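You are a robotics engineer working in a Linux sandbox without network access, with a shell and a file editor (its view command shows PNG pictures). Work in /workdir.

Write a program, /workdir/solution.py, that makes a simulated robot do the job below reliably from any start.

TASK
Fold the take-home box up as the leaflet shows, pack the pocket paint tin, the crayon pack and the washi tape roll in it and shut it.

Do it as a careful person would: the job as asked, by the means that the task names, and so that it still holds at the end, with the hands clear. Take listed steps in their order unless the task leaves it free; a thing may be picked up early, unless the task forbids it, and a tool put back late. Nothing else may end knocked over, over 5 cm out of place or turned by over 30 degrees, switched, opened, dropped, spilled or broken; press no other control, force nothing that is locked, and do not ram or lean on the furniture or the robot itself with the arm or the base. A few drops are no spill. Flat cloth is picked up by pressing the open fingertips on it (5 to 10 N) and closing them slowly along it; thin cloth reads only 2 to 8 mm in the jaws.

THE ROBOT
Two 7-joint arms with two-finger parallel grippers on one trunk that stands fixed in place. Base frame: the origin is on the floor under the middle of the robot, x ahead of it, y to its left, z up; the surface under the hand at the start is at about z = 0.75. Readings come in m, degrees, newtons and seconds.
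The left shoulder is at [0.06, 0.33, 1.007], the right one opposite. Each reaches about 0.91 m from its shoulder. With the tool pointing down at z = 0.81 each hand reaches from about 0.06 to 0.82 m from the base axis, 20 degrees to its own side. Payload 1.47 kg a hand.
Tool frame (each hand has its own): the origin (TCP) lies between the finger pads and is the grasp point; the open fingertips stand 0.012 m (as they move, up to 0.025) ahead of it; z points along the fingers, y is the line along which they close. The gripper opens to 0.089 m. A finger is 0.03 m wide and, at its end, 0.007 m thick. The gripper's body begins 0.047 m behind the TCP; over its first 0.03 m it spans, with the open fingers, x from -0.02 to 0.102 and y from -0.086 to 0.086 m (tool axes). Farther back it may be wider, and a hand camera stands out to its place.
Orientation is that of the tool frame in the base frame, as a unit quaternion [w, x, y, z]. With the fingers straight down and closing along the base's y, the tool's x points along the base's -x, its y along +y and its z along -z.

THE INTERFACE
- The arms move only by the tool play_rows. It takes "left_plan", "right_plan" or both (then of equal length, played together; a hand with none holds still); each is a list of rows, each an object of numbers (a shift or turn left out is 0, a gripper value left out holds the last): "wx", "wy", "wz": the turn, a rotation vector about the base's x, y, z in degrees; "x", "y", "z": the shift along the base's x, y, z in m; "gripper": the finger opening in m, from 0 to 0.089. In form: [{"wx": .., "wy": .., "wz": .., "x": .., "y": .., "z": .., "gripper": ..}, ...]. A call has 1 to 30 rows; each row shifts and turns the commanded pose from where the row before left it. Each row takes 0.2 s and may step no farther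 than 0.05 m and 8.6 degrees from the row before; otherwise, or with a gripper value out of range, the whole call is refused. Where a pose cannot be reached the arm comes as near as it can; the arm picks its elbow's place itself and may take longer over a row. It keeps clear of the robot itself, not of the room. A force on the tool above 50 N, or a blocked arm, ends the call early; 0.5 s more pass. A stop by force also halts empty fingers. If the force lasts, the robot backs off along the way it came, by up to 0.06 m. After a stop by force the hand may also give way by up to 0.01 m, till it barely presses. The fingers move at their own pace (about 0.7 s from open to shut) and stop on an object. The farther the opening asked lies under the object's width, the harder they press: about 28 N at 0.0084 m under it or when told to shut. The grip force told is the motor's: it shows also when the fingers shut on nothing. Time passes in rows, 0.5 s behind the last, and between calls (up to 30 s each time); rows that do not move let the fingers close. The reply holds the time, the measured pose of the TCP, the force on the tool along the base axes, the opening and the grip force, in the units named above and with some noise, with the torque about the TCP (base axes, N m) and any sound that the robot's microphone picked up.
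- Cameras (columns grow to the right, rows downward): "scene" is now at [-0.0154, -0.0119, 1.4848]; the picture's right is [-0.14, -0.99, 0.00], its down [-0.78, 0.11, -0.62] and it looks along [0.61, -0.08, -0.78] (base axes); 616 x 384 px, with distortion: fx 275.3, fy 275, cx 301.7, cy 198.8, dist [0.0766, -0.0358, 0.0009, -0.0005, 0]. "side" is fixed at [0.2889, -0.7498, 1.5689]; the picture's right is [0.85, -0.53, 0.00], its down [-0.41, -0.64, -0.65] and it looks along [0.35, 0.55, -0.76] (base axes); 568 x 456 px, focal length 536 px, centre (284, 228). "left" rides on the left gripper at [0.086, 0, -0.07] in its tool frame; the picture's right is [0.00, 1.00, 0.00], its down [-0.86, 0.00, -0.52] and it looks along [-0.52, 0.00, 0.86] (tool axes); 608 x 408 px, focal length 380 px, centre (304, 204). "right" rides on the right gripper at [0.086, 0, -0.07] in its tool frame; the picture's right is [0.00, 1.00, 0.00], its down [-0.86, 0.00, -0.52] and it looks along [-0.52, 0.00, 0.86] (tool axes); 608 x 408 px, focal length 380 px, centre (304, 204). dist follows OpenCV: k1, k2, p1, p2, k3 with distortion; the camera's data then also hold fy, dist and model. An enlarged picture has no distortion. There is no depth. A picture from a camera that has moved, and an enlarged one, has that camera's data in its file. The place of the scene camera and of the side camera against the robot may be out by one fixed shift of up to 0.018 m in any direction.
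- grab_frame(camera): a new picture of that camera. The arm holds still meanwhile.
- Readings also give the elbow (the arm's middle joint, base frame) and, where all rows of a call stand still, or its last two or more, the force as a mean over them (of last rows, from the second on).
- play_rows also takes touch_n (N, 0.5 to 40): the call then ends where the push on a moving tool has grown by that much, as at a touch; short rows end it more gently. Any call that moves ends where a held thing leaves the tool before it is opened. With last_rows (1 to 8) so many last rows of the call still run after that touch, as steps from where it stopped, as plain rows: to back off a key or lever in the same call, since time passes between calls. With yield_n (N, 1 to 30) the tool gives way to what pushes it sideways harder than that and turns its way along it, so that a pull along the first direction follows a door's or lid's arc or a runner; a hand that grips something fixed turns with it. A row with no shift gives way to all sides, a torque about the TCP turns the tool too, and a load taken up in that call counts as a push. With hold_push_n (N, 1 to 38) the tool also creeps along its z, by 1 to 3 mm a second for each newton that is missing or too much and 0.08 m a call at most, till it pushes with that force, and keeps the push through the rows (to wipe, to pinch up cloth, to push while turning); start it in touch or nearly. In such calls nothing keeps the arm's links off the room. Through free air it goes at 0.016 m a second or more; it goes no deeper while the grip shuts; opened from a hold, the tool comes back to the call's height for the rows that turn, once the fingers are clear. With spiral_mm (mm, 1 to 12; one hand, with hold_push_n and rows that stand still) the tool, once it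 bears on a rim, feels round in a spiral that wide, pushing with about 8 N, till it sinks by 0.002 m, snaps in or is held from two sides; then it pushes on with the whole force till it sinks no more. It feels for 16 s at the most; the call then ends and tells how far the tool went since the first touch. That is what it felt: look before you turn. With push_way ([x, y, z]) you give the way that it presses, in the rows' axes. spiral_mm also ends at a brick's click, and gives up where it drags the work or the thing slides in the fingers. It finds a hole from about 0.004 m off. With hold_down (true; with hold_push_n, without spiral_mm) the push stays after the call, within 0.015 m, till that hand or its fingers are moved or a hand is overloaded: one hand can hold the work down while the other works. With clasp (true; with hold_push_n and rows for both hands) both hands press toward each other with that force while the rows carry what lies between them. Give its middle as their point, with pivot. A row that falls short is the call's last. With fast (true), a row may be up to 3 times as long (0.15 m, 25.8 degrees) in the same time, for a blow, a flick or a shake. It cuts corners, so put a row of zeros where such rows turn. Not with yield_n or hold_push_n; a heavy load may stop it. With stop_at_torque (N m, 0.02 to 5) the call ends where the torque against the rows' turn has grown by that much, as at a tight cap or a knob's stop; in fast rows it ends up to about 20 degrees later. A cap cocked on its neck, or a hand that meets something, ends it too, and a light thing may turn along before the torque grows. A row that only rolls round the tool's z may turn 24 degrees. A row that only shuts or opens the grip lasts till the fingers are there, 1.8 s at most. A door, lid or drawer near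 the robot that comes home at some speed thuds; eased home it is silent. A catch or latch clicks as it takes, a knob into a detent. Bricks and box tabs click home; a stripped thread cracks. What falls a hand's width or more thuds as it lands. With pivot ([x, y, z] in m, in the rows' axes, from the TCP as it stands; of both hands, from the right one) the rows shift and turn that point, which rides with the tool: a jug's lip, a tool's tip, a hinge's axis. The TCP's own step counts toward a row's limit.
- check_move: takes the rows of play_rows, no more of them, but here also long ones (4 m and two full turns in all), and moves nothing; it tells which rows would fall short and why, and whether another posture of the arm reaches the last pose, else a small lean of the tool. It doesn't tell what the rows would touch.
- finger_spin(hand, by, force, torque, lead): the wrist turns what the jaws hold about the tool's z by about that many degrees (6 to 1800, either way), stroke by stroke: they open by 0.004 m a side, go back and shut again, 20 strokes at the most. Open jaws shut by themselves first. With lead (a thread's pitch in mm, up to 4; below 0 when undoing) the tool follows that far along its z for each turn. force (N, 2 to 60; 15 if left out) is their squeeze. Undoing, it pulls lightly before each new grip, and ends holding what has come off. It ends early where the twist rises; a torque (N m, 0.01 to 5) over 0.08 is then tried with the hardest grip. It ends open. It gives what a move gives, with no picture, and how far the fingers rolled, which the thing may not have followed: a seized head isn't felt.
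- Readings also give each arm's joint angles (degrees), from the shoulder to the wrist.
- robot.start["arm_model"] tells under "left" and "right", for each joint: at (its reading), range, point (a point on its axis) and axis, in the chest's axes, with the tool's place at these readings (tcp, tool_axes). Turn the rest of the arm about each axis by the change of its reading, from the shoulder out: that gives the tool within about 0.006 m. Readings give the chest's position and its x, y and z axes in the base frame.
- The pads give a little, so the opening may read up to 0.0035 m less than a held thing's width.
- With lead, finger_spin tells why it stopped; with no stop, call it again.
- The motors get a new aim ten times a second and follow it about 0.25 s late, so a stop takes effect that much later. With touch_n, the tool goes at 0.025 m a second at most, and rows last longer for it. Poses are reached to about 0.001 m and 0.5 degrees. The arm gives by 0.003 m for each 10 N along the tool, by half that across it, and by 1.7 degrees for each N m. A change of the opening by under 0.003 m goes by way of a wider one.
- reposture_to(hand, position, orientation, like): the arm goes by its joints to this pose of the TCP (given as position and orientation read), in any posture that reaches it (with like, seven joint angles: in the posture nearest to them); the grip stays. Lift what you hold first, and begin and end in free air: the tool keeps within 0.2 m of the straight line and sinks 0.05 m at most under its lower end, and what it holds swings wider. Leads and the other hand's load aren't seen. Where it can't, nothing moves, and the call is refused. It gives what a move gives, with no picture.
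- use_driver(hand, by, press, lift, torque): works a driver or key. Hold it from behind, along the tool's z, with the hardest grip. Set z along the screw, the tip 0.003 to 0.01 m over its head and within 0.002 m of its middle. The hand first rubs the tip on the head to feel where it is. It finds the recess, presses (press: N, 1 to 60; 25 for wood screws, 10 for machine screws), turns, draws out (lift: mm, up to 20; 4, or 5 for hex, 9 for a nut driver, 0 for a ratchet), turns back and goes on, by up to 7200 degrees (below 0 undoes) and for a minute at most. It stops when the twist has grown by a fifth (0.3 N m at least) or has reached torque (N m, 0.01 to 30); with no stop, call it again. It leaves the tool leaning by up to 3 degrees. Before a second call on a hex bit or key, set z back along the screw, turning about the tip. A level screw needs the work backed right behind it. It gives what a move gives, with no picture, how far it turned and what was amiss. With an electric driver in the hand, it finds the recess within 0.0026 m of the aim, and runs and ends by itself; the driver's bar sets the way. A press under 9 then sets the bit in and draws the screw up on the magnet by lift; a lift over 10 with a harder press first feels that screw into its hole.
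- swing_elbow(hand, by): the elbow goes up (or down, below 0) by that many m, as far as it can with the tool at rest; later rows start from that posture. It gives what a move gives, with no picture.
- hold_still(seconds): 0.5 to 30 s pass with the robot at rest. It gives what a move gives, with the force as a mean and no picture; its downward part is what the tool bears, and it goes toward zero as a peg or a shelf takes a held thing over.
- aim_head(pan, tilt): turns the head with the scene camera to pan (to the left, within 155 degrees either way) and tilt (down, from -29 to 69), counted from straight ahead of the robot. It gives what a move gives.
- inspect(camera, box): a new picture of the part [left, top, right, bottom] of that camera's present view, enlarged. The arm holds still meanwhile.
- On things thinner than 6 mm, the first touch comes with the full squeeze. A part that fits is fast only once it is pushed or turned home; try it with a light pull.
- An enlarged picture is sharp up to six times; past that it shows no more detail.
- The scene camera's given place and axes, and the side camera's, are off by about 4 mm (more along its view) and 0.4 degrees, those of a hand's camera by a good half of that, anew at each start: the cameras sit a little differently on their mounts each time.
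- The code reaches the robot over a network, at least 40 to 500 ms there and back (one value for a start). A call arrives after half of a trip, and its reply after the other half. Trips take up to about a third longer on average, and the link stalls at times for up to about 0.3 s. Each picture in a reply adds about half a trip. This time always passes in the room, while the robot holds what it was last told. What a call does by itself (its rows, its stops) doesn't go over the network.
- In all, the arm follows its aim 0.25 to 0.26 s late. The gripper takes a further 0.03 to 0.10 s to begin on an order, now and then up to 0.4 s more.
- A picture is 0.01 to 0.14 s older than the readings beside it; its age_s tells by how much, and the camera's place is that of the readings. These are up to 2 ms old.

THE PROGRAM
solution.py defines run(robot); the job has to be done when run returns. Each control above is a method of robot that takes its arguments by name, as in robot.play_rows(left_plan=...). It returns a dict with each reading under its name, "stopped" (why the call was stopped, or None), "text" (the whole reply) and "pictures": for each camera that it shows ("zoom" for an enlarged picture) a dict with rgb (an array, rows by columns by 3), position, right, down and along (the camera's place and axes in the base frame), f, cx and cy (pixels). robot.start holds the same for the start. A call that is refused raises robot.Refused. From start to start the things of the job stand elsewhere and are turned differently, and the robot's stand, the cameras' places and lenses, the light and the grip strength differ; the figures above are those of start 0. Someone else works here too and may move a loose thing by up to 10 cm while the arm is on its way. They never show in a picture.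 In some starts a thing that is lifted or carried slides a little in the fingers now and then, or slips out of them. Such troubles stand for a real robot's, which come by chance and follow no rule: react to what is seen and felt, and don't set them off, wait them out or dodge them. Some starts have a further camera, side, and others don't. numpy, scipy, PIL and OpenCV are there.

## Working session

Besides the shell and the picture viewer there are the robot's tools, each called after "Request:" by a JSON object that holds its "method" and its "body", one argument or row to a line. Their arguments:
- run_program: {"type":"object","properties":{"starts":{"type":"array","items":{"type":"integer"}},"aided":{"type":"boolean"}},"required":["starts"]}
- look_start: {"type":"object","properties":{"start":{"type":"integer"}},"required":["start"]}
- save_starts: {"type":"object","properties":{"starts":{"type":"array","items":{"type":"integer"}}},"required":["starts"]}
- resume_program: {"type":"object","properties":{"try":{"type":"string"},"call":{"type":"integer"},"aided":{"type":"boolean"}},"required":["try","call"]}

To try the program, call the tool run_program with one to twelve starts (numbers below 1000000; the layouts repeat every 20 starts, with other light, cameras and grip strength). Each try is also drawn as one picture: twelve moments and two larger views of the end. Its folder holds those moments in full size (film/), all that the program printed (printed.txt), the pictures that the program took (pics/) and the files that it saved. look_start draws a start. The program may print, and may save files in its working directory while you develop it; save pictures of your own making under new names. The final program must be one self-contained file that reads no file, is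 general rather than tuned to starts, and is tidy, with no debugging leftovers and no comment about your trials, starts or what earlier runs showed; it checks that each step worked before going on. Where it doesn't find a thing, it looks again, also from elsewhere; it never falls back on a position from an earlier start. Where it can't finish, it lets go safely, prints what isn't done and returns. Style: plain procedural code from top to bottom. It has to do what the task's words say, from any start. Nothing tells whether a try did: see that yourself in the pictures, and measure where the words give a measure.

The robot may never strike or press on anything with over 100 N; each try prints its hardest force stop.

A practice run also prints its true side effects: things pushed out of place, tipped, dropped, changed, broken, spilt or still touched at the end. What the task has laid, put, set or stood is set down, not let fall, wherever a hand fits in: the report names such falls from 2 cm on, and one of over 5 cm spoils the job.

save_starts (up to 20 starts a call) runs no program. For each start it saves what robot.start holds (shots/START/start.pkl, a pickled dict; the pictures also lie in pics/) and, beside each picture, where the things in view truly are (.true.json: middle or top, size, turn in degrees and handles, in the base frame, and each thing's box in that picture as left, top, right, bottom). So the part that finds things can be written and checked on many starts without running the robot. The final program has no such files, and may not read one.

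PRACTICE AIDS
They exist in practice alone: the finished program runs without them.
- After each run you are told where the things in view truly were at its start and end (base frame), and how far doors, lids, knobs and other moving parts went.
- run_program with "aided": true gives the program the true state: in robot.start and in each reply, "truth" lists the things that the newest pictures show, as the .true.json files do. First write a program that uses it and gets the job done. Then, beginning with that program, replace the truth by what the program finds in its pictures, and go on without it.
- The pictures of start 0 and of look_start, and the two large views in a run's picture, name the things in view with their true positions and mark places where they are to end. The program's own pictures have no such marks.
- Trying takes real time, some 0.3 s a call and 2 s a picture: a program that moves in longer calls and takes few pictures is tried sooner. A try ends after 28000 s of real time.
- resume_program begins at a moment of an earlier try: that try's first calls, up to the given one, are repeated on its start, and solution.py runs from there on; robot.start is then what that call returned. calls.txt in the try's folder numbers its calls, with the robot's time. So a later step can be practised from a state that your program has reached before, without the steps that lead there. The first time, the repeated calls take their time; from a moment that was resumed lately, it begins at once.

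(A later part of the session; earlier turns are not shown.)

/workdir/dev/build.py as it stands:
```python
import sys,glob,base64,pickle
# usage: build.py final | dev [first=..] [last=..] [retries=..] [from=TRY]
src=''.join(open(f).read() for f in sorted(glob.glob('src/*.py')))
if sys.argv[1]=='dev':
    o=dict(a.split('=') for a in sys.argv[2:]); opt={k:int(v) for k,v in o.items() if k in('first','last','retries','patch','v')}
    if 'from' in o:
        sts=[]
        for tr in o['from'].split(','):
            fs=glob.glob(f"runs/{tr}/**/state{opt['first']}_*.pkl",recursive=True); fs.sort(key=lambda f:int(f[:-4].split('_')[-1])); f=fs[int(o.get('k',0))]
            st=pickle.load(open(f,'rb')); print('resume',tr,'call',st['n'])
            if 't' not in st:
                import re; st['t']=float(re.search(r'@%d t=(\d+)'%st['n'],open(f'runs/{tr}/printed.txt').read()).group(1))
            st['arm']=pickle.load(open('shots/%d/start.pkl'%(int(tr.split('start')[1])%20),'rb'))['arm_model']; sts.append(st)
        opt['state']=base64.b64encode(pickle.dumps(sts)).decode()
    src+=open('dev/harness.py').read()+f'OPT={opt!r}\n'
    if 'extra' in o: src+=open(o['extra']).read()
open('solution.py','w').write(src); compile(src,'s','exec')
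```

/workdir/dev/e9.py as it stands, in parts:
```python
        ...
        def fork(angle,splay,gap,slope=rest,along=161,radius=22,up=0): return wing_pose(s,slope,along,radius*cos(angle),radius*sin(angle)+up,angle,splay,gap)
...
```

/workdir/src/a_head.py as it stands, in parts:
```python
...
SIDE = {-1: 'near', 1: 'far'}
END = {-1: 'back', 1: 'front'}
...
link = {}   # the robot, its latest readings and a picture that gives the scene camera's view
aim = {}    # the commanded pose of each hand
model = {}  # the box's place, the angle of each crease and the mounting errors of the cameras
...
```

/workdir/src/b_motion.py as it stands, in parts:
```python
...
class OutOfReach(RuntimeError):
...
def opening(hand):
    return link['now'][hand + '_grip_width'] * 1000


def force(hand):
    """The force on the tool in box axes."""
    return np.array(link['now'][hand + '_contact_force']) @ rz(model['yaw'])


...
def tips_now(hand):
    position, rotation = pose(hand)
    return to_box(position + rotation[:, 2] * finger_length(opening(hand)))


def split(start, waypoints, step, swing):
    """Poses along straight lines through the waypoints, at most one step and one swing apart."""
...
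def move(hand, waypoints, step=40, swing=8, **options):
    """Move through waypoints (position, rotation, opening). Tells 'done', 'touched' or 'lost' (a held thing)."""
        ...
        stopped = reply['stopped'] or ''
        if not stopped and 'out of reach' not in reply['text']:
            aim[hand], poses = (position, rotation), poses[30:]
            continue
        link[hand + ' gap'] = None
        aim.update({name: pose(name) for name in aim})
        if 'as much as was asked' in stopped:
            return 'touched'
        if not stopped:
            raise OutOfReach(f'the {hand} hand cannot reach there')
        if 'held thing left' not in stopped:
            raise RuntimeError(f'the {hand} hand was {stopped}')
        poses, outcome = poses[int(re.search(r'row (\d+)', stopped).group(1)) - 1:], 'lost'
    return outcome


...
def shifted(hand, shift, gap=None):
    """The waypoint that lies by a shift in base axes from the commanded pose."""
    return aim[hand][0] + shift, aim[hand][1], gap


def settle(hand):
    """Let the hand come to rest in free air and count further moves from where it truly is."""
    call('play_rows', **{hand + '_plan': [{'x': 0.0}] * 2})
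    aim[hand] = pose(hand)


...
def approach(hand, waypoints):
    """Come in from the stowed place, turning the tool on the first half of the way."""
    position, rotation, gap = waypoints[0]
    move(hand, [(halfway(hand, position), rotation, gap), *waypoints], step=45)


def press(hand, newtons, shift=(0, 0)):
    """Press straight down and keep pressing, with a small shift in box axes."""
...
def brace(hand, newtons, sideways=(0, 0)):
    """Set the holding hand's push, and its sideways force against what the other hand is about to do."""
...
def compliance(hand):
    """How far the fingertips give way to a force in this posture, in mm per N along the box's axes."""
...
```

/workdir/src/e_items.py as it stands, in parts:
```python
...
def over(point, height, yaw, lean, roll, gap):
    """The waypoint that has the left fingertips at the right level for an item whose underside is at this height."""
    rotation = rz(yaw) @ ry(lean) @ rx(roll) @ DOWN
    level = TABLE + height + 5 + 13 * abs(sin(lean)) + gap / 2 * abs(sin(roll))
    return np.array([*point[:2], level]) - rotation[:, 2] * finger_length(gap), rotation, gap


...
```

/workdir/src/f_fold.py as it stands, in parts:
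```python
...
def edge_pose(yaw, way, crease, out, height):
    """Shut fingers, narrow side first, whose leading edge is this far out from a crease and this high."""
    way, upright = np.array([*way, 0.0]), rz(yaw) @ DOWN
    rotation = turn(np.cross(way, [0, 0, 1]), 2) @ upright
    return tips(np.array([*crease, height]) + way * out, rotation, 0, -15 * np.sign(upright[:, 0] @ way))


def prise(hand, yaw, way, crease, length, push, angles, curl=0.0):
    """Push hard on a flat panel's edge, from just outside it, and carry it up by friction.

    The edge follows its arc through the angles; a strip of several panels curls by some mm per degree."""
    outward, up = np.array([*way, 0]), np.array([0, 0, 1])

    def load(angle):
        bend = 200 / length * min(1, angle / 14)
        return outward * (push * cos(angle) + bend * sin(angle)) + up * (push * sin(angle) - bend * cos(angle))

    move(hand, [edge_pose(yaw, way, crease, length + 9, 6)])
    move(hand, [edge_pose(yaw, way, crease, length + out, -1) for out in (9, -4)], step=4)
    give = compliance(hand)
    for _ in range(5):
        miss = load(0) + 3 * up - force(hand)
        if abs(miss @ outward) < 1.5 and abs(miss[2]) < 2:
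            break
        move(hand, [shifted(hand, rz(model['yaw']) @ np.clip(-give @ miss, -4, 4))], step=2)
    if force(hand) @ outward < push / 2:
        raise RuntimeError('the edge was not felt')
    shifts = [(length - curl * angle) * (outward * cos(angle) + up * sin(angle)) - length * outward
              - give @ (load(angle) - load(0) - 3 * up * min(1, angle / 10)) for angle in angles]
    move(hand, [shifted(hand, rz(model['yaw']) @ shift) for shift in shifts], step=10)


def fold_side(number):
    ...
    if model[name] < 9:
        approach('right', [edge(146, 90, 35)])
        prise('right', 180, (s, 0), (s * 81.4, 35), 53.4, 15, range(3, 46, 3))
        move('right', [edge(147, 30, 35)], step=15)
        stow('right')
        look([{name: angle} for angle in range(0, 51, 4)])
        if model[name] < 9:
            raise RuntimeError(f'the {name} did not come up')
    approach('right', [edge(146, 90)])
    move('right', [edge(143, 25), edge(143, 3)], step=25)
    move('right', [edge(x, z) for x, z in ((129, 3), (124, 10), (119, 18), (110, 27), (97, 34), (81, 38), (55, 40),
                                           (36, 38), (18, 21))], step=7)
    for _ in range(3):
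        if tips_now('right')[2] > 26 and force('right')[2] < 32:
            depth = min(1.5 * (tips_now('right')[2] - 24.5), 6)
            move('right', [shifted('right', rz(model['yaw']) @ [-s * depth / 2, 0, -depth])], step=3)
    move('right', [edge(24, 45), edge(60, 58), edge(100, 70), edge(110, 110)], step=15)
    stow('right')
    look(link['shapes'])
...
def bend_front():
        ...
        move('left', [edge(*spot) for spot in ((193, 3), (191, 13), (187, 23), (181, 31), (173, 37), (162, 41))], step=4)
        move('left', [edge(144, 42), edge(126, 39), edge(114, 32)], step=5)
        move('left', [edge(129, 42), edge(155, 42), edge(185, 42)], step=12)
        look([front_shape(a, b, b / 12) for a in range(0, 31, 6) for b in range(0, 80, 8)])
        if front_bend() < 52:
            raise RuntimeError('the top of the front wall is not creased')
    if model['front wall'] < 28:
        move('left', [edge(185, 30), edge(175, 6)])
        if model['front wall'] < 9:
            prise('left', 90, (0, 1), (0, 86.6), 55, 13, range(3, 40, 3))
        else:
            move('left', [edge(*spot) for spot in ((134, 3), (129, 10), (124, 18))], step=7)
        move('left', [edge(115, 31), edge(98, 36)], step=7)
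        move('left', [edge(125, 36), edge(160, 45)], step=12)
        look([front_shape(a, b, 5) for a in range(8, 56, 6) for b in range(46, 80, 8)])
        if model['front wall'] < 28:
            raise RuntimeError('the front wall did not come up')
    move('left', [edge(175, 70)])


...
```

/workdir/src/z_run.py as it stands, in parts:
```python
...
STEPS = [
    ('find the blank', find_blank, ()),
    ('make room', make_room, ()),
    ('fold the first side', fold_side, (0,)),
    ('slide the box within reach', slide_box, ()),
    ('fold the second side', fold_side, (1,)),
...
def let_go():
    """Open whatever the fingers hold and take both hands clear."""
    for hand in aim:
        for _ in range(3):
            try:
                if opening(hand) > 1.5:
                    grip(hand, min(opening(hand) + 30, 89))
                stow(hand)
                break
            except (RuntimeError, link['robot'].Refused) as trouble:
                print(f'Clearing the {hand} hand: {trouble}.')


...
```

Request:
{"method": "resume_program", "body": {
  "try": "073_start44",
  "call": 79
}}

```text
start 44: the program ran to its end; ended at 154 s after 7 calls; force stops 0; side effects: kit box is still touched; kit box right side is still touched; picture: runs/075_start44/film.png
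truly, at the start (base frame, m): take-home box middle [0.51, -0.161, 0.751], turned -161.0 degrees; pocket paint tin middle [0.434, 0.136, 0.759], turned -32.0 degrees; take-home box inside top [0.51, -0.163, 0.753], turned -161.0 degrees; crayon pack middle [0.727, 0.046, 0.759], turned -42.0 degrees; washi tape roll middle [0.593, 0.108, 0.759], turned 42.0 degrees; take-home box right side middle [0.407, -0.196, 0.751], turned to -0.0 degrees (shut 90.0, open 0.0); take-home box right back ear middle [0.444, -0.302, 0.751], turned to 0.0 degrees (shut 90.0, open 0.0); take-home box right front ear middle [0.371, -0.089, 0.751], turned to -0.0 degrees (shut 90.0, open 0.0); take-home box back wall middle [0.546, -0.268, 0.751], turned to -0.0 degrees (shut 90.0, open 0.0); take-home box front wall middle [0.473, -0.054, 0.751], turned to -0.0 degrees (shut 90.0, open 0.0); take-home box right lid wing middle [0.49, -0.405, 0.751], turned to 0.0 degrees (shut 90.0, open 0.0); take-home box inner wall middle [0.454, 0.002, 0.751], turned to -0.0 degrees (shut 90.0, open 0.0); take-home box wall top middle [0.463, -0.026, 0.751], turned to -0.0 degrees (shut 90.0, open 0.0); take-home box lid middle [0.581, -0.37, 0.751], turned to 0.0 degrees (shut 90.0, open 0.0); take-home box left side middle [0.612, -0.126, 0.751], turned to -0.0 degrees (shut 90.0, open 0.0); take-home box left back ear middle [0.648, -0.233, 0.751], turned to 0.0 degrees (shut 90.0, open 0.0)
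truly, at the end (base frame, m): take-home box middle [0.512, -0.164, 0.751], turned -161.0 degrees; pocket paint tin middle [0.432, 0.227, 0.759], turned -31.0 degrees; take-home box inside top [0.512, -0.166, 0.753], turned -161.0 degrees; crayon pack middle [0.682, 0.155, 0.759], turned -41.0 degrees; washi tape roll middle [0.584, 0.173, 0.759], turned 42.0 degrees; take-home box front wall middle [0.475, -0.057, 0.751], turned to 0.0 degrees (shut 90.0, open 0.0); take-home box right side middle [0.409, -0.199, 0.751], turned to 0.0 degrees (shut 90.0, open 0.0); take-home box wall top middle [0.465, -0.029, 0.752], turned to -0.0 degrees (shut 90.0, open 0.0); take-home box right front ear middle [0.373, -0.092, 0.752], turned to 0.1 degrees (shut 90.0, open 0.0); take-home box inner wall middle [0.456, -0.001, 0.752], turned to -0.0 degrees (shut 90.0, open 0.0); take-home box left front ear middle [0.578, -0.023, 0.752], turned to 0.0 degrees (shut 90.0, open 0.0); take-home box left side middle [0.614, -0.129, 0.751], turned to 0.0 degrees (shut 90.0, open 0.0); take-home box right back ear middle [0.446, -0.305, 0.752], turned to 0.0 degrees (shut 90.0, open 0.0); take-home box back wall middle [0.548, -0.271, 0.751], turned to 0.0 degrees (shut 90.0, open 0.0); take-home box left back ear middle [0.65, -0.236, 0.752], turned to 0.0 degrees (shut 90.0, open 0.0); take-home box right lid wing middle [0.492, -0.408, 0.752], turned to 0.0 degrees (shut 90.0, open 0.0)
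truly, parts that move: take-home box right side turns from 90 (shut) to 0 (open) degrees: -0 at the start, -0 to -0 on the way, 0 at the end; take-home box right back ear turns from 90 (shut) to 0 (open) degrees: 0 at the start, 0 to 0 on the way, 0 at the end; take-home box right front ear turns from 90 (shut) to 0 (open) degrees: -0 at the start, -0 to 0.1 on the way, 0.1 at the end; take-home box back wall turns from 90 (shut) to 0 (open) degrees: -0 at the start, -0 to -0 on the way, 0 at the end; take-home box front wall turns from 90 (shut) to 0 (open) degrees: -0 at the start, -0 to -0 on the way, 0 at the end; take-home box right lid wing turns from 90 (shut) to 0 (open) degrees: 0 at the start, 0 to 0 on the way, 0 at the end; take-home box inner wall turns from 90 (shut) to 0 (open) degrees: -0 at the start, -0 to -0 on the way, -0 at the end; take-home box wall top turns from 90 (shut) to 0 (open) degrees: -0 at the start, -0 to -0 on the way, -0 at the end
#2 exp @70 t=147
start L[ 1.9 51.9  3.5] F[ 6. -0. 27.] R[-158.2   35.3    7. ] F[-0.  0.  0.] [-25.  -5.  53. 156.   9.  29.   2.]
[[0.53, -0.05, 0.21], [-0.05, 0.33, -0.03], [0.21, -0.03, 0.11]]
(143.8, 2.5) L[ 1.9 51.9  3.5] F[ 7. -1. 26.] R[-158.9   34.5    3. ] F[-1. -1. -1.] [-25.  -4.  53. 157.   7.  28.   2.]
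(143.8, -1) L[ 1.8 52.   3.5] F[ 6. -1. 28.] R[-158.5   34.5    0.6] F[-1. -1.  3.] [-25.  -3.  53. 157.   6.  27.   4.]
(140.55, -1) L[ 1.8 52.   3.5] F[ 6. -1. 28.] R[-155.9   34.2    0.8] F[-3.  1.  5.] [-26.  -2.  53. 156.   4.  27.   4.]
(137.3, -1) L[ 1.8 52.   3.5] F[ 6.  0. 28.] R[-152.5   33.8    0.6] F[-1.  0.  3.] [-26.  -1.  53. 156.   3.  27.   5.]
(134, -1) L[ 1.7 52.   3.5] F[ 6. -1. 27.] R[-149.8   34.8    0.8] F[-5. -1. 10.] [-26.  -0.  53. 155.   1.  27.   7.]
(130.8, -1) L[ 1.7 52.   3.5] F[ 6. -2. 27.] R[-149.8   34.7    0.9] F[-10.   0.  11.] [-26.   0.  53. 154.   1.  28.   7.]
The box is folded, packed and shut.
```

```bash
cd /workdir; cat > dev/x2.py <<'EOF'

def exp():
    s=-1
    model.update(x=512,y=-164,yaw=18.9)
    def edge(x, height, y=35):
        return edge_pose(180, (s, 0), (0, y), x, height)
    aim['right']=edge(143.8,6)[:2]
    for name,path in (('old',((143.8,-1),(130.8,-1))),('hover',((141.8,0.8),(132,0.8)))):
        for i in range(6):
            try:
                move('right',[edge(x,z) for x,z in path],step=4); res='ok'
            except RuntimeError as e: res=str(e)[15:60]
            print(name,res,tips_now('right'),force('right').round())
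            move('right',[edge(143.8,12)],step=6)
            if res!='ok':
                press('left',28); brace('left',28,(7,0))
            settle('right'); move('right',[edge(143.8,6)])
STEPS[2]=('exp',exp,())
EOF
python dev/build.py dev first=2 last=2 retries=0 v=1 from=073_start44 extra=dev/x2.py
```

```text
resume 073_start44 call 69
```

Request:
{"method": "resume_program", "body": {
  "try": "073_start44",
  "call": 79
}}

```text
start 44: the program ran to its end; ended at 240 s after 60 calls; force stops 3, the hardest at 50 N; side effects: kit box is still touched; picture: runs/076_start44/film.png
truly, at the start (base frame, m): take-home box middle [0.51, -0.161, 0.751], turned -161.0 degrees; pocket paint tin middle [0.434, 0.136, 0.759], turned -32.0 degrees; take-home box inside top [0.51, -0.163, 0.753], turned -161.0 degrees; crayon pack middle [0.727, 0.046, 0.759], turned -42.0 degrees; washi tape roll middle [0.593, 0.108, 0.759], turned 42.0 degrees; take-home box right side middle [0.407, -0.196, 0.751], turned to -0.0 degrees (shut 90.0, open 0.0); take-home box right back ear middle [0.444, -0.302, 0.751], turned to 0.0 degrees (shut 90.0, open 0.0); take-home box right front ear middle [0.371, -0.089, 0.751], turned to -0.0 degrees (shut 90.0, open 0.0); take-home box back wall middle [0.546, -0.268, 0.751], turned to -0.0 degrees (shut 90.0, open 0.0); take-home box front wall middle [0.473, -0.054, 0.751], turned to -0.0 degrees (shut 90.0, open 0.0); take-home box right lid wing middle [0.49, -0.405, 0.751], turned to 0.0 degrees (shut 90.0, open 0.0); take-home box inner wall middle [0.454, 0.002, 0.751], turned to -0.0 degrees (shut 90.0, open 0.0); take-home box wall top middle [0.463, -0.026, 0.751], turned to -0.0 degrees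 (shut 90.0, open 0.0); take-home box lid middle [0.581, -0.37, 0.751], turned to 0.0 degrees (shut 90.0, open 0.0); take-home box left side middle [0.612, -0.126, 0.751], turned to -0.0 degrees (shut 90.0, open 0.0); take-home box left back ear middle [0.648, -0.233, 0.751], turned to 0.0 degrees (shut 90.0, open 0.0)
truly, at the end (base frame, m): take-home box middle [0.515, -0.171, 0.751], turned -161.0 degrees; pocket paint tin middle [0.432, 0.227, 0.759], turned -31.0 degrees; take-home box inside top [0.516, -0.173, 0.753], turned -161.0 degrees; crayon pack middle [0.682, 0.155, 0.759], turned -41.0 degrees; washi tape roll middle [0.584, 0.173, 0.759], turned 42.0 degrees; take-home box front wall middle [0.479, -0.064, 0.752], turned to 0.0 degrees (shut 90.0, open 0.0); take-home box right side middle [0.413, -0.206, 0.752], turned to 1.3 degrees (shut 90.0, open 0.0); take-home box wall top middle [0.469, -0.036, 0.752], turned to -0.0 degrees (shut 90.0, open 0.0); take-home box right front ear middle [0.377, -0.1, 0.752], turned to 0.0 degrees (shut 90.0, open 0.0); take-home box inner wall middle [0.46, -0.008, 0.752], turned to -0.0 degrees (shut 90.0, open 0.0); take-home box left front ear middle [0.581, -0.03, 0.752], turned to 0.0 degrees (shut 90.0, open 0.0); take-home box left side middle [0.618, -0.137, 0.752], turned to 0.1 degrees (shut 90.0, open 0.0); take-home box right back ear middle [0.449, -0.313, 0.752], turned to 0.0 degrees (shut 90.0, open 0.0); take-home box back wall middle [0.552, -0.279, 0.751], turned to 0.0 degrees (shut 90.0, open 0.0); take-home box left back ear middle [0.654, -0.243, 0.752], turned to 0.0 degrees (shut 90.0, open 0.0); take-home box right lid wing middle [0.495, -0.416, 0.752], turned to 0.1 degrees (shut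 90.0, open 0.0)
truly, parts that move: take-home box right side turns from 90 (shut) to 0 (open) degrees: -0 at the start, -0 to 1.4 on the way, 1.3 at the end; take-home box right back ear turns from 90 (shut) to 0 (open) degrees: 0 at the start, 0 to 0 on the way, 0 at the end; take-home box right front ear turns from 90 (shut) to 0 (open) degrees: -0 at the start, -0 to -0 on the way, 0 at the end; take-home box back wall turns from 90 (shut) to 0 (open) degrees: -0 at the start, -0 to -0 on the way, 0 at the end; take-home box front wall turns from 90 (shut) to 0 (open) degrees: -0 at the start, -0 to -0 on the way, 0 at the end; take-home box right lid wing turns from 90 (shut) to 0 (open) degrees: 0 at the start, 0 to 0.1 on the way, 0.1 at the end; take-home box inner wall turns from 90 (shut) to 0 (open) degrees: -0 at the start, -0 to -0 on the way, -0 at the end; take-home box wall top turns from 90 (shut) to 0 (open) degrees: -0 at the start, -0 to -0 on the way, -0 at the end
#2 exp @70 t=147
old ok [-149.5   34.5    0.8] [-11.  -0.  10.]
old was stopped in row 5 (right hand): the force  [-154.8   34.7    0.6] [-0. -0.  2.]
old was stopped in row 6 (right hand): the force  [-152.6   34.6    0.8] [-0.  0. -0.]
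old was stopped in row 5 (right hand): the force  [-154.8   35.5    0.6] [-0.  0. -0.]
old ok [-148.    35.8    0.7] [-7.  0.  8.]
old ok [-148.    34.9    0.5] [-6. -0.  8.]
hover ok [-148.3   34.5    1. ] [-3.  1.  0.]
hover ok [-148.5   34.7    0.6] [-3. -0.  3.]
hover ok [-148.4   35.2    0.8] [-1.  1. -0.]
hover ok [-148.5   35.1    0.6] [-3. -0.  2.]
hover ok [-148.5   35.3    1.2] [-3.  1.  0.]
hover ok [-148.7   34.5    0.8] [-5.  1.  4.]
The box is folded, packed and shut.
```

```bash
cd /workdir; grep -v '^[0-9]* {' runs/073_start46/stops.txt | grep -i "out of reach\|right_joint\|right_position" | tail -7; dev/ts 073_start46 262 330 | cut -c1-150; grep -h "out of reach" runs/0[67]*/stops.txt | sed -E 's/row [0-9]+/row/g' | cut -c1-200 | sort | uniq -c | sort -rn | head -20
```

```text
right_joint angles: [-7.0, 4.2, 41.6, 152.8, 57.4, 23.0, -29.0]
right_position: [0.3043, -0.2472, 0.8934]
right_joint angles: [21.7, -115.7, -99.8, 181.0, -70.9, 76.0, 25.8]
right hand out of reach, approached as far as the arm can: row 11 (row 11: joint 2, 4 at its end (1 is at the shoulder); short by 0.005 m and 2.0 degrees)
right_position: [0.3275, -0.2324, 0.8951]
right_joint angles: [34.7, -78.5, -79.9, 181.1, -49.1, 37.1, 17.2]
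right hand out of reach, approached as far as the arm can: row 11 (row 11: the arm would meet the robot's body; short by 0.005 m and 2.0 degrees)
262 grip:195 R[-98.1 -219.5 90.7] F[1 -1 0] g4.4/3
263 fold_wing:1136 R[-68.2 -174.9 138.3] F[-2 -0 -0] g4.8/3 bk=37 lid=19 wN=110
264 fold_wing:1136 R[-63.6 -177.6 136.4] F[-3 -1 2] g5.3/3 wN=126
265 fold_wing:1138 R[-82.9 -208.4 110.9] F[2 -1 2] g4.4/3 bk=26 lid=13 wN=69
266 fold_wing:1139 R[-84.1 -207.8 109.7] F[-1 -0 -0] g30.2/0 wN=64
267 fold_wing:1140 R[-119.5 -226.2 148.6] F[-0 -1 1] g37.8/0
269 fold_wing:1147 R[-95.9 -225.6 78.5] F[-0 0 -0] g37.8/0
270 fold_wing:1148 R[-95.9 -182.2 126.7] F[-0 -1 0] g37.8/0 bk=39 wN=67
271 fold_wing:1149 R[-59.9 -175.9 127.3] F[-3 -0 -0] g35.6/1 lid=14 wN=131
272 grip:195 L[-1.4 -14.7 5.5] F[2 -1 9] g90.7/3 lid=12
276 stow:229 L[69.4 472.5 278 ] F[-0 0 -1] g88.3/0 bk=34 lid=14 wN=123
278 stow:235 L[69.8 473.4 265.8] F[1 0 -1] g0.0/20
279 grip:195 R[-61.2 -179.5 130.4] F[0 -1 -0] g65.7/0 bk=32 wN=72
281 stow:229 R[-88.1 -444.1 271.1] F[1 1 1] g65.7/0
283 stow:235 R[-88.7 -443.2 265.3] F[0 0 0] g0.2/23
286 approach:243 L[1 -19 16.7] F[0 -0 0] g57.9/0 bk=26
287 hold:274 L[1.5 -18.9 8.3] F[-1 -0 2] g57.9/0  TOUCH 
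288 press:249 L[3.2 -18.7 7 ] F[-5 5 30] g62.9/12
289 press:249 L[2.6 -19.1 7.2] F[-3 4 30] g62.2/11
290 press:249 L[1.9 -18.9 7.4] F[-1 -1 30] g62.2/11
292 approach:243 R[-117.2 -223.6 149.4] F[-1 -0 -1] g38.1/0
293 fold_wing:1147 R[-94.4 -222.2 79.9] F[0 -0 -1] g38.1/0
294 fold_wing:1148 R[-94.9 -181.1 126.3] F[0 0 1] g38.1/0 bk=39
295 fold_wing:1149 R[-58.4 -172.1 128.9] F[-3 -0 -0] g35.7/1 wN=133
296 grip:195 L[-1.4 -13.6 5.8] F[1 -3 8] g90.7/3 lid=13
300 stow:229 L[50.8 464.6 277.5] F[0 -1 1] g88.5/0 bk=35 lid=15 wN=126
302 stow:235 L[50.7 465 266.2] F[-1 0 -0] g0.3/23
303 grip:195 R[-59.7 -175.6 132.2] F[-0 -0 0] g65.3/0 bk=33 wN=78
305 stow:229 R[-116.7 -450.1 269.7] F[0 1 -0] g65.3/0 lid=13
307 stow:235 R[-115.3 -450.2 265.6] F[-0 -1 -1] g0.0/22
310 approach:243 L[0.3 -18.4 16.6] F[-1 -0 0] g58.2/0 bk=26
311 hold:274 L[0.2 -18.6 8.5] F[-2 -1 1] g58.2/0  TOUCH 
312 press:249 L[1.8 -18.8 7.3] F[-5 5 30] g62.6/11
313 press:249 L[1.3 -18.9 7.4] F[-4 2 31] g62.6/12
314 press:249 L[0.5 -18.8 7.4] F[-2 1 30] g62.6/10
316 approach:243 R[-118.8 -225.1 147.4] F[1 -0 -0] g37.8/0
317 fold_wing:1147 R[-95.7 -223.3 79.5] F[1 1 0] g37.8/0
318 fold_wing:1148 R[-94 -180.3 127 ] F[-1 -0 -0] g37.8/1 bk=39
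319 fold_wing:1149 R[-54 -174.8 128.1] F[-7 -1 1] g35.8/2 lid=16 wN=135
320 fold_wing:1150 R[-52.7 -183.9 121.2] F[-2 -3 3] g14.1/4 bk=42 lid=11 wN=163
321 grip:195 R[-52.7 -183.8 121.2] F[-1 -3 1] g14.1/4
322 fold_wing:1152 R[-54.8 -162.2 140.3] F[-7 -3 4] g69.9/0 bk=35 lid=24 wN=89 fl=-7
323 fold_wing:1153 R[-106.4 -281.4 171.1] F[1 -1 0] g69.9/0 bk=27 fl=-1
325 stow:229 R[-129.6 -456.8 271.6] F[0 0 0] g69.9/0 lid=14
327 stow:235 R[-132.1 -457.7 265.5] F[1 -1 1] g0.1/22
330 approach:243 R[98.3 -216.9 95.1] F[1 -1 0] g70.7/0
      1 right hand out of reach, approached as far as the arm can: row (row: the arm would meet the robot's body; short by 0.005 m and 2.0 degrees)
      1 right hand out of reach, approached as far as the arm can: row (row: joint 2, 4 at its end (1 is at the shoulder); short by 0.005 m and 2.0 degrees)
      1 left hand out of reach, approached as far as the arm can: row (row: the arm would meet the robot's body; short by 0.006 m and 8.0 degrees)
      1 left hand out of reach, approached as far as the arm can: row (row: the arm would meet the robot's body; short by 0.004 m and 7.0 degrees)
```

```bash
cd /workdir; cat > solution.py <<'EOF'
def run(robot):
    print(robot.start['right_position'])
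    r=robot.play_rows(right_plan=[{'x':0.04}]*12); print(r['right_position'],[l for l in r['text'].split('\n') if 'reach' in l])
    r=robot.play_rows(right_plan=[{'x':-0.04}]*12); print(r['right_position'],[l for l in r['text'].split('\n') if 'reach' in l])
    p=r['right_position']
    r=robot.play_rows(right_plan=[{'x':0.04}]*14+[{'x':-0.04}]*14); print(r['right_position'],[l for l in r['text'].split('\n') if 'reach' in l])
EOF
```

```text
(no output)
```

Request:
{"method": "run_program", "body": {
  "starts": [0]
}}

```text
start 0: the program ran to its end; ended at 10 s after 3 calls; force stops 0; side effects: none; picture: runs/077_start0/film.png
truly, at the start (base frame, m): take-home box middle [0.626, -0.22, 0.751], turned -179.0 degrees; pocket paint tin middle [0.51, 0.098, 0.759], turned 156.0 degrees; take-home box inside top [0.626, -0.221, 0.753], turned -179.0 degrees; crayon pack middle [0.786, 0.158, 0.759], turned -171.0 degrees; washi tape roll middle [0.634, 0.047, 0.759], turned -111.0 degrees; take-home box right side middle [0.518, -0.222, 0.751], turned to -0.0 degrees (shut 90.0, open 0.0); take-home box right front ear middle [0.516, -0.109, 0.751], turned to -0.0 degrees (shut 90.0, open 0.0); take-home box right back ear middle [0.52, -0.334, 0.751], turned to 0.0 degrees (shut 90.0, open 0.0); take-home box inner wall middle [0.622, -0.047, 0.751], turned to -0.0 degrees (shut 90.0, open 0.0); take-home box wall top middle [0.623, -0.076, 0.751], turned to -0.0 degrees (shut 90.0, open 0.0); take-home box front wall middle [0.624, -0.106, 0.751], turned to -0.0 degrees (shut 90.0, open 0.0); take-home box back wall middle [0.628, -0.333, 0.751], turned to -0.0 degrees (shut 90.0, open 0.0); take-home box right lid wing middle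 [0.533, -0.446, 0.751], turned to 0.0 degrees (shut 90.0, open 0.0); take-home box lid middle [0.631, -0.441, 0.751], turned to 0.0 degrees (shut 90.0, open 0.0); take-home box left side middle [0.734, -0.217, 0.751], turned to -0.0 degrees (shut 90.0, open 0.0); take-home box left front ear middle [0.732, -0.105, 0.751], turned to -0.0 degrees (shut 90.0, open 0.0)
truly, at the end (base frame, m): take-home box middle [0.626, -0.22, 0.751], turned -179.0 degrees; pocket paint tin middle [0.51, 0.098, 0.759], turned 156.0 degrees; take-home box inside top [0.626, -0.221, 0.753], turned -179.0 degrees; crayon pack middle [0.786, 0.158, 0.759], turned -171.0 degrees; washi tape roll middle [0.634, 0.047, 0.759], turned -111.0 degrees; box leaflet middle [0.871, -0.266, 0.883], turned -93.0 degrees; take-home box left side middle [0.734, -0.217, 0.751], turned to -0.0 degrees (shut 90.0, open 0.0); take-home box left back ear middle [0.736, -0.33, 0.751], turned to 0.0 degrees (shut 90.0, open 0.0); take-home box left front ear middle [0.732, -0.105, 0.751], turned to -0.0 degrees (shut 90.0, open 0.0); take-home box back wall middle [0.628, -0.333, 0.751], turned to -0.0 degrees (shut 90.0, open 0.0); take-home box front wall middle [0.624, -0.106, 0.751], turned to -0.0 degrees (shut 90.0, open 0.0); take-home box wall top middle [0.623, -0.076, 0.751], turned to -0.0 degrees (shut 90.0, open 0.0); take-home box right side middle [0.518, -0.222, 0.751], turned to -0.0 degrees (shut 90.0, open 0.0); take-home box inner wall middle [0.622, -0.047, 0.751], turned to -0.0 degrees (shut 90.0, open 0.0); take-home box right front ear middle [0.516, -0.109, 0.751], turned to -0.0 degrees (shut 90.0, open 0.0); take-home box right back ear middle [0.52, -0.334, 0.751], turned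 to 0.0 degrees (shut 90.0, open 0.0)
truly, parts that move: take-home box right side turns from 90 (shut) to 0 (open) degrees: -0 at the start, -0 to -0 on the way, -0 at the end; take-home box right front ear turns from 90 (shut) to 0 (open) degrees: -0 at the start, -0 to -0 on the way, -0 at the end; take-home box right back ear turns from 90 (shut) to 0 (open) degrees: 0 at the start, 0 to 0 on the way, 0 at the end; take-home box inner wall turns from 90 (shut) to 0 (open) degrees: -0 at the start, -0 to -0 on the way, -0 at the end; take-home box wall top turns from 90 (shut) to 0 (open) degrees: -0 at the start, -0 to -0 on the way, -0 at the end; take-home box front wall turns from 90 (shut) to 0 (open) degrees: -0 at the start, -0 to -0 on the way, -0 at the end; take-home box back wall turns from 90 (shut) to 0 (open) degrees: -0 at the start, -0 to -0 on the way, -0 at the end; take-home box right lid wing turns from 90 (shut) to 0 (open) degrees: 0 at the start, 0 to 0 on the way, 0 at the end
[0.4075, -0.2194, 1.0485]
[0.7068, -0.2194, 1.0484] ['right hand out of reach, approached as far as the arm can: row 8 (row 8: joint 1 at its end (1 is at the shoulder); short by 0.021 m and 0.0 degrees)']
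[0.2265, -0.2209, 1.0475] []
[0.708, -0.2196, 1.0473] ['right hand out of reach, approached as far as the arm can: row 13 (row 13: joint 1 at its end (1 is at the shoulder); short by 0.037 m and 0.0 degrees)']
```

```bash
cd /workdir; python - <<'EOF'
import re
p='src/b_motion.py'
import glob
for p in glob.glob('src/*.py'):
    s=open(p).read(); o=s
    s=s.replace('''        if not stopped:
            raise OutOfReach(f'the {hand} hand cannot reach there')
        if 'held thing left' not in stopped:
            raise RuntimeError(f'the {hand} hand was {stopped}')
        poses, outcome = poses[int(re.search(r'row (\\d+)', stopped).group(1)) - 1:], 'lost'
''','''        if 'held thing left' in stopped:
            poses, outcome = poses[int(re.search(r'row (\\d+)', stopped)[1]) - 1:], 'lost'
        elif stopped:
            raise RuntimeError(f'the {hand} hand was {stopped}')
        else:
            short = re.search(r'row (\\d+):.*short by ([\\d.]+) m and ([\\d.]+) degrees', reply['text'])
            if not short or float(short[2]) > 0.012 or float(short[3]) > 4:
                raise OutOfReach(f'the {hand} hand cannot reach there')
            poses = poses[int(short[1]):]
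''')
    s=s.replace('''    move(hand, [edge_pose(yaw, way, crease, length + out, -1) for out in (9, -4)], step=4)
    give = compliance(hand)
''','''    give = compliance(hand)
    # Where the push bends the arm downward, the fingertips would jam on the table, so they come in just over it.
    height = np.clip(0.5 - 8 * (give @ outward)[2], -1, 0.8)
    move(hand, [edge_pose(yaw, way, crease, length + out, height) for out in (7, -4)], step=4)
''')
    s=s.replace('''        if model['front wall'] < 9:
            prise('left', 90, (0, 1), (0, 86.6), 55, 13, range(3, 40, 3))
        else:
            move('left', [edge(*spot) for spot in ((134, 3), (129, 10), (124, 18))], step=7)
''','''        prise('left', 90, (0, 1), (0, 86.6), 55, 13, range(3, 40, 3))
''')
    s=s.replace('''    approach('right', [edge(146, 90)])
    move('right', [edge(143, 25), edge(143, 3)], step=25)
''','''    brace('left', 18)
    approach('right', [edge(146, 90)])
    move('right', [edge(143, 25), edge(143, 3)], step=25)
''')
    s=s.replace('''    """Open whatever the fingers hold and take both hands clear."""
    for hand in aim:
        for _ in range(3):
            try:
                if opening(hand) > 1.5:
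''','''    """Open whatever the fingers hold and take both hands clear, the one that holds the box down last."""
    for hand in sorted(aim, key=lambda hand: force(hand)[2]):
        for _ in range(3):
            try:
                if opening(hand) > 1.5 and force(hand)[2] < 12:
''')
    if s!=o: open(p,'w').write(s); print(p)
EOF
cat dev/o4.py; python dev/build.py final; time python dev/o4.py 2>&1 | tail -25
```

```text
src/z_run.py
src/f_fold.py
src/b_motion.py
exec(open('dev/off.py').read())
N={'paint tin':'pocket paint tin','crayon pack':'crayon pack','tape roll':'washi tape roll'}
ims=[]
for n in range(20):
    P=pickle.load(open(f'shots/{n}/start.pkl','rb'))['pictures']; reset(); T=truth(n)
    sh=sort_colours(P['scene'],'scene'); model.update(zip(('x','y','yaw'),truepose(T)))
    fit_model([sh],{('scene',i):15. if i<3 else .4 for i in range(6)},(8,6,4,3,3)); link['table']=find_table(sh)
    photo=lambda c: sh; locate=lambda k: np.array([*(1000*np.array(T[N[k]]['centre'][:2])),T[N[k]]['yaw']]); stow=lambda h:0
    moves=[]
    def transfer(name,places,goal,floor): moves.append((name,places[name],goal)); return goal
    t0=time.time()
    try: make_room()
    except RuntimeError as e: print(e)
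    w=link['work']; print(n,box_pose().round(),w.round(),[m[0][:4] for m in moves],round(time.time()-t0,1))
    im=from_above(sh,sh['rgb']).copy()
    def poly(p,c): cv2.polylines(im,[np.round((np.array(p)[:,:2]-GRID[0,0])[:,::-1]/CELL).astype(np.int32)],True,c,1)
    for p in corners({**model,'x':w[0],'y':w[1],'yaw':w[2]})[::2]: poly(p,(255,0,0))
    for k,a,b in moves: poly(item_outline(k,b),(0,255,0)); poly([a,b],(255,255,255))
    im=im[::-1,::-1][50:320,70:420].copy(); cv2.putText(im,str(n),(3,20),0,0.7,(255,0,0),2); ims.append(im)
Image.fromarray(np.vstack([np.hstack(ims[i*4:i*4+4]) for i in range(5)])).save('pics/m.png')
0 [ 626. -220.    1.] [520. -60.   0.] ['cray', 'pain', 'tape'] 0.1
1 [ 473. -179.  -39.] [ 430. -130.    0.] ['pain', 'tape'] 0.1
2 [ 533. -229.   16.] [520. -60.   0.] ['cray', 'pain', 'tape'] 0.1
3 [ 555. -304.    1.] [ 430. -130.    0.] ['pain', 'tape'] 0.1
4 [ 510. -161.   19.] [480. -90.   2.] ['cray', 'pain', 'tape'] 0.1
5 [ 506. -105.    8.] [ 460. -100.    0.] ['pain', 'cray', 'tape'] 0.1
6 [329.  -9.  -3.] [350. -30.  10.] [] 0.0
7 [ 469. -135.  -16.] [ 450. -110.    0.] ['tape'] 0.1
8 [ 521. -175.   -5.] [480. -90.   2.] ['cray', 'tape'] 0.1
9 [ 473. -188.   -8.] [470. -90.   0.] ['cray', 'tape'] 0.1
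10 [ 516. -171.  -25.] [470. -90.  -2.] ['pain'] 0.1
11 [ 430. -298.   11.] [ 430. -140.    4.] ['cray', 'tape'] 0.1
12 [453. -82.  14.] [ 440. -120.    4.] ['tape'] 0.1
13 [ 565. -163.   10.] [480. -90.   2.] ['cray', 'pain'] 0.1
14 [ 447. -215.  -16.] [ 430. -130.    0.] ['cray', 'pain', 'tape'] 0.1
15 [ 534. -188.    4.] [480. -90.   2.] ['pain', 'tape'] 0.1
16 [397. -87. -22.] [ 420. -120.    0.] [] 0.0
17 [426. -91.   4.] [410. -90.   4.] ['tape'] 0.1
18 [437.  -2.   1.] [360. -40.  10.] ['cray', 'tape'] 0.1
there is no room to put the paint tin aside
19 [ 582. -269.  -15.] [520.  20.   0.] [] 0.1
real	0m5.215s
user	0m5.154s
sys	0m0.205s
```

View /workdir/pics/m.png

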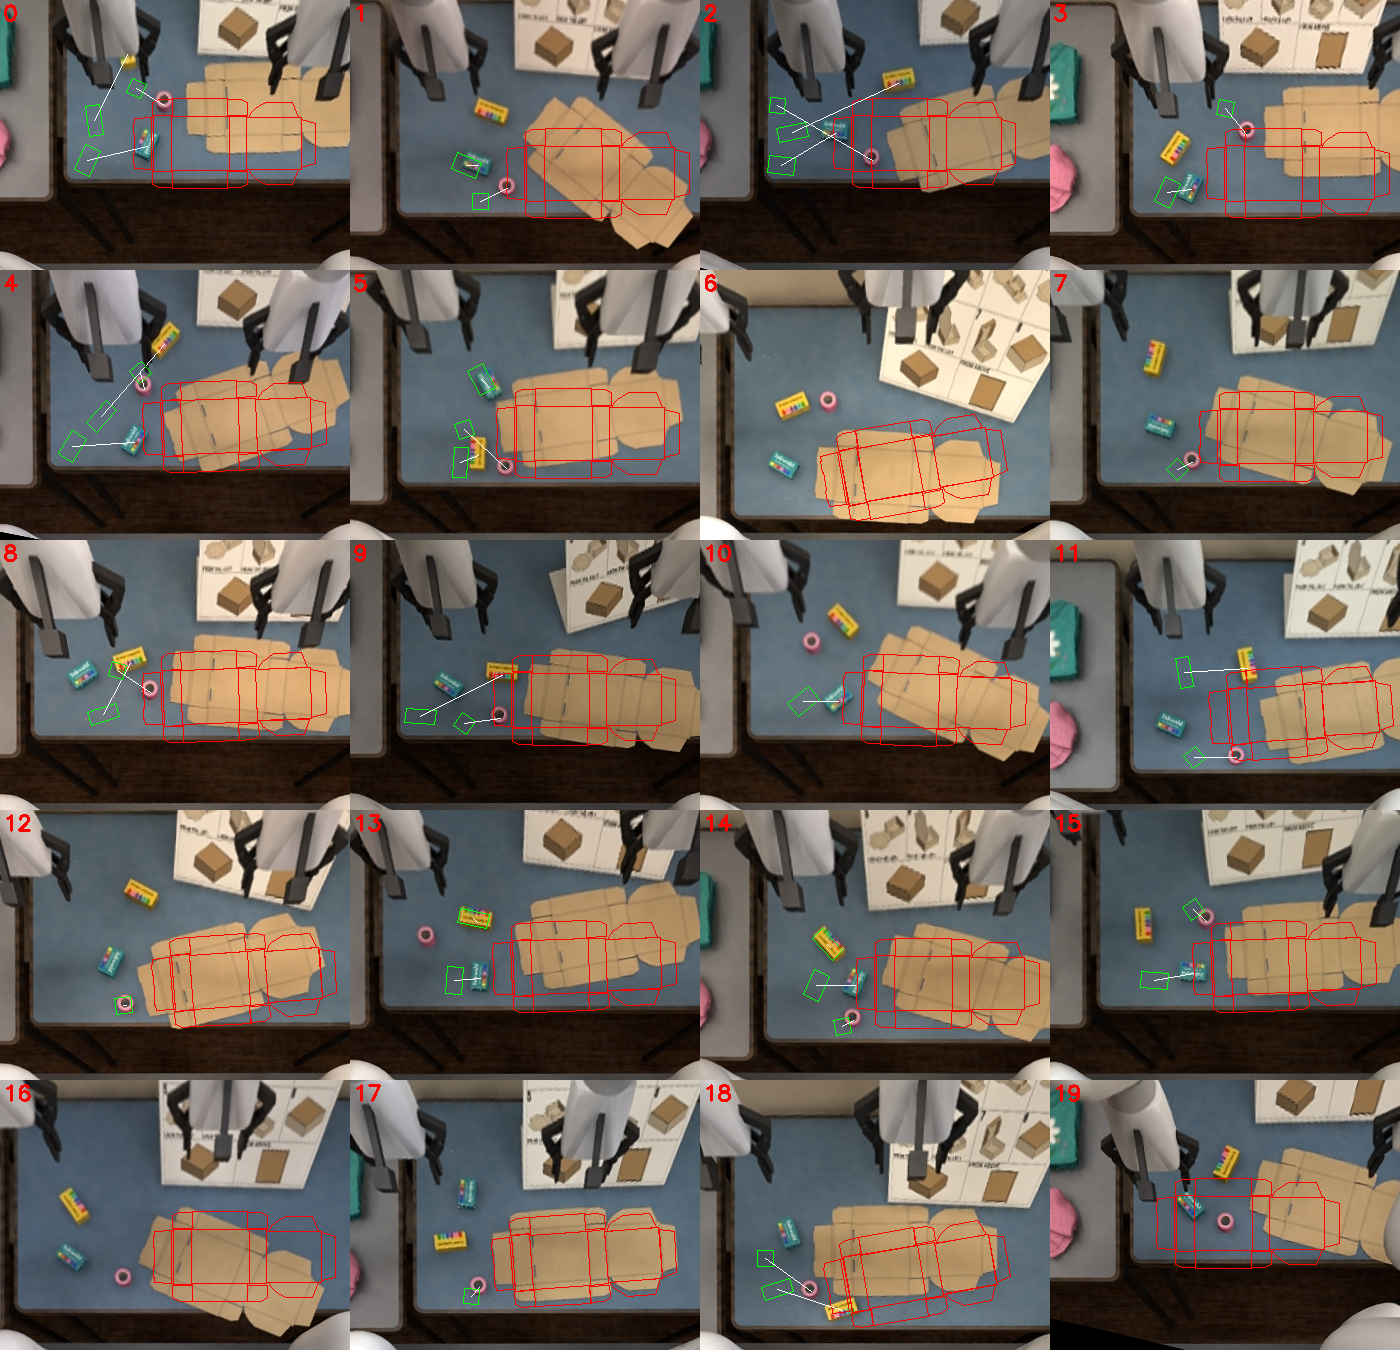

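```bash
cd /workdir; awk 'length>120{print FILENAME":"FNR": "$0}' src/*.py; python -m pyflakes solution.py 2>&1 | head; for f in $(grep -oP '^def \K\w+' solution.py); do n=$(grep -c "\b$f\b" solution.py); [ $n -lt 2 ] && echo unused $f; done; for f in $(grep -oP '^[A-Z_]+(?= =)' solution.py); do n=$(grep -c "\b$f\b" solution.py); [ $n -lt 2 ] && echo unused $f; done
```

```text
src/e_items.py:77:             move('left', [shifted('left', -aim['left'][1][:, 2] * 25), over(goal, 110, end_yaw, lean, 0, width + 7)], 25)
src/f_fold.py:45:     link['shapes'] = [{name: angle, **{f'{SIDE[s]} {end} ear': np.clip(1.8 * (66 - angle), -45, 0) for end in END.values()}}
src/f_fold.py:161:         move('left', [edge(*spot) for spot in ((193, 3), (191, 13), (187, 23), (181, 31), (173, 37), (162, 41))], step=4)
src/f_fold.py:182:     for y, z, outer_z in ((48, 79, 40), (44, 66, 36), (43, 55, 32), (45, 44, 28), (49, 35, 24), (54, 27, 21), (55, 21, 18)):
src/g_lid.py:135:     move('right', [fork(slope, angle) for slope, angle in ((rest, start + 15), (32, 60), (27, 80), (22, 100), (20, 112))],
python3.13: No module named pyflakes
```

```bash
cd /workdir; python - <<'EOF'
import glob
R=[('''            move('left', [shifted('left', -aim['left'][1][:, 2] * 25), over(goal, 110, end_yaw, lean, 0, width + 7)], 25)
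''','''            move('left', [shifted('left', -aim['left'][1][:, 2] * 25), over(goal, 110, end_yaw, lean, 0, width + 7)],
                 step=25)
'''),
('''    link['shapes'] = [{name: angle, **{f'{SIDE[s]} {end} ear': np.clip(1.8 * (66 - angle), -45, 0) for end in END.values()}}
                      for angle in range(0, 96, 5)]
''','''    ears = [f'{SIDE[s]} {end} ear' for end in END.values()]
    link['shapes'] = [{name: angle, **dict.fromkeys(ears, np.clip(1.8 * (66 - angle), -45, 0))}
                      for angle in range(0, 96, 5)]
'''),
('''        move('left', [edge(*spot) for spot in ((193, 3), (191, 13), (187, 23), (181, 31), (173, 37), (162, 41))], step=4)
''','''        move('left', [edge(193, 3), edge(191, 13), edge(187, 23), edge(181, 31), edge(173, 37), edge(162, 41)], step=4)
'''),
('''    for y, z, outer_z in ((48, 79, 40), (44, 66, 36), (43, 55, 32), (45, 44, 28), (49, 35, 24), (54, 27, 21), (55, 21, 18)):
''','''    for y, z, outer_z in ((48, 79, 40), (44, 66, 36), (43, 55, 32), (45, 44, 28), (49, 35, 24), (54, 27, 21),
                          (55, 21, 18)):
'''),
('''    move('right', [fork(slope, angle) for slope, angle in ((rest, start + 15), (32, 60), (27, 80), (22, 100), (20, 112))],
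         step=12)
''','''    move('right', [fork(rest, start + 15), fork(32, 60), fork(27, 80), fork(22, 100), fork(20, 112)], step=12)
''')]
for a,b in R:
    n=0
    for p in glob.glob('src/*.py'):
        s=open(p).read()
        if a in s: open(p,'w').write(s.replace(a,b)); n+=1
    assert n==1,a
EOF
awk 'length>120{print FILENAME":"FNR": "$0}' src/*.py; python dev/build.py dev retries=3
```

```text
(no output)
```

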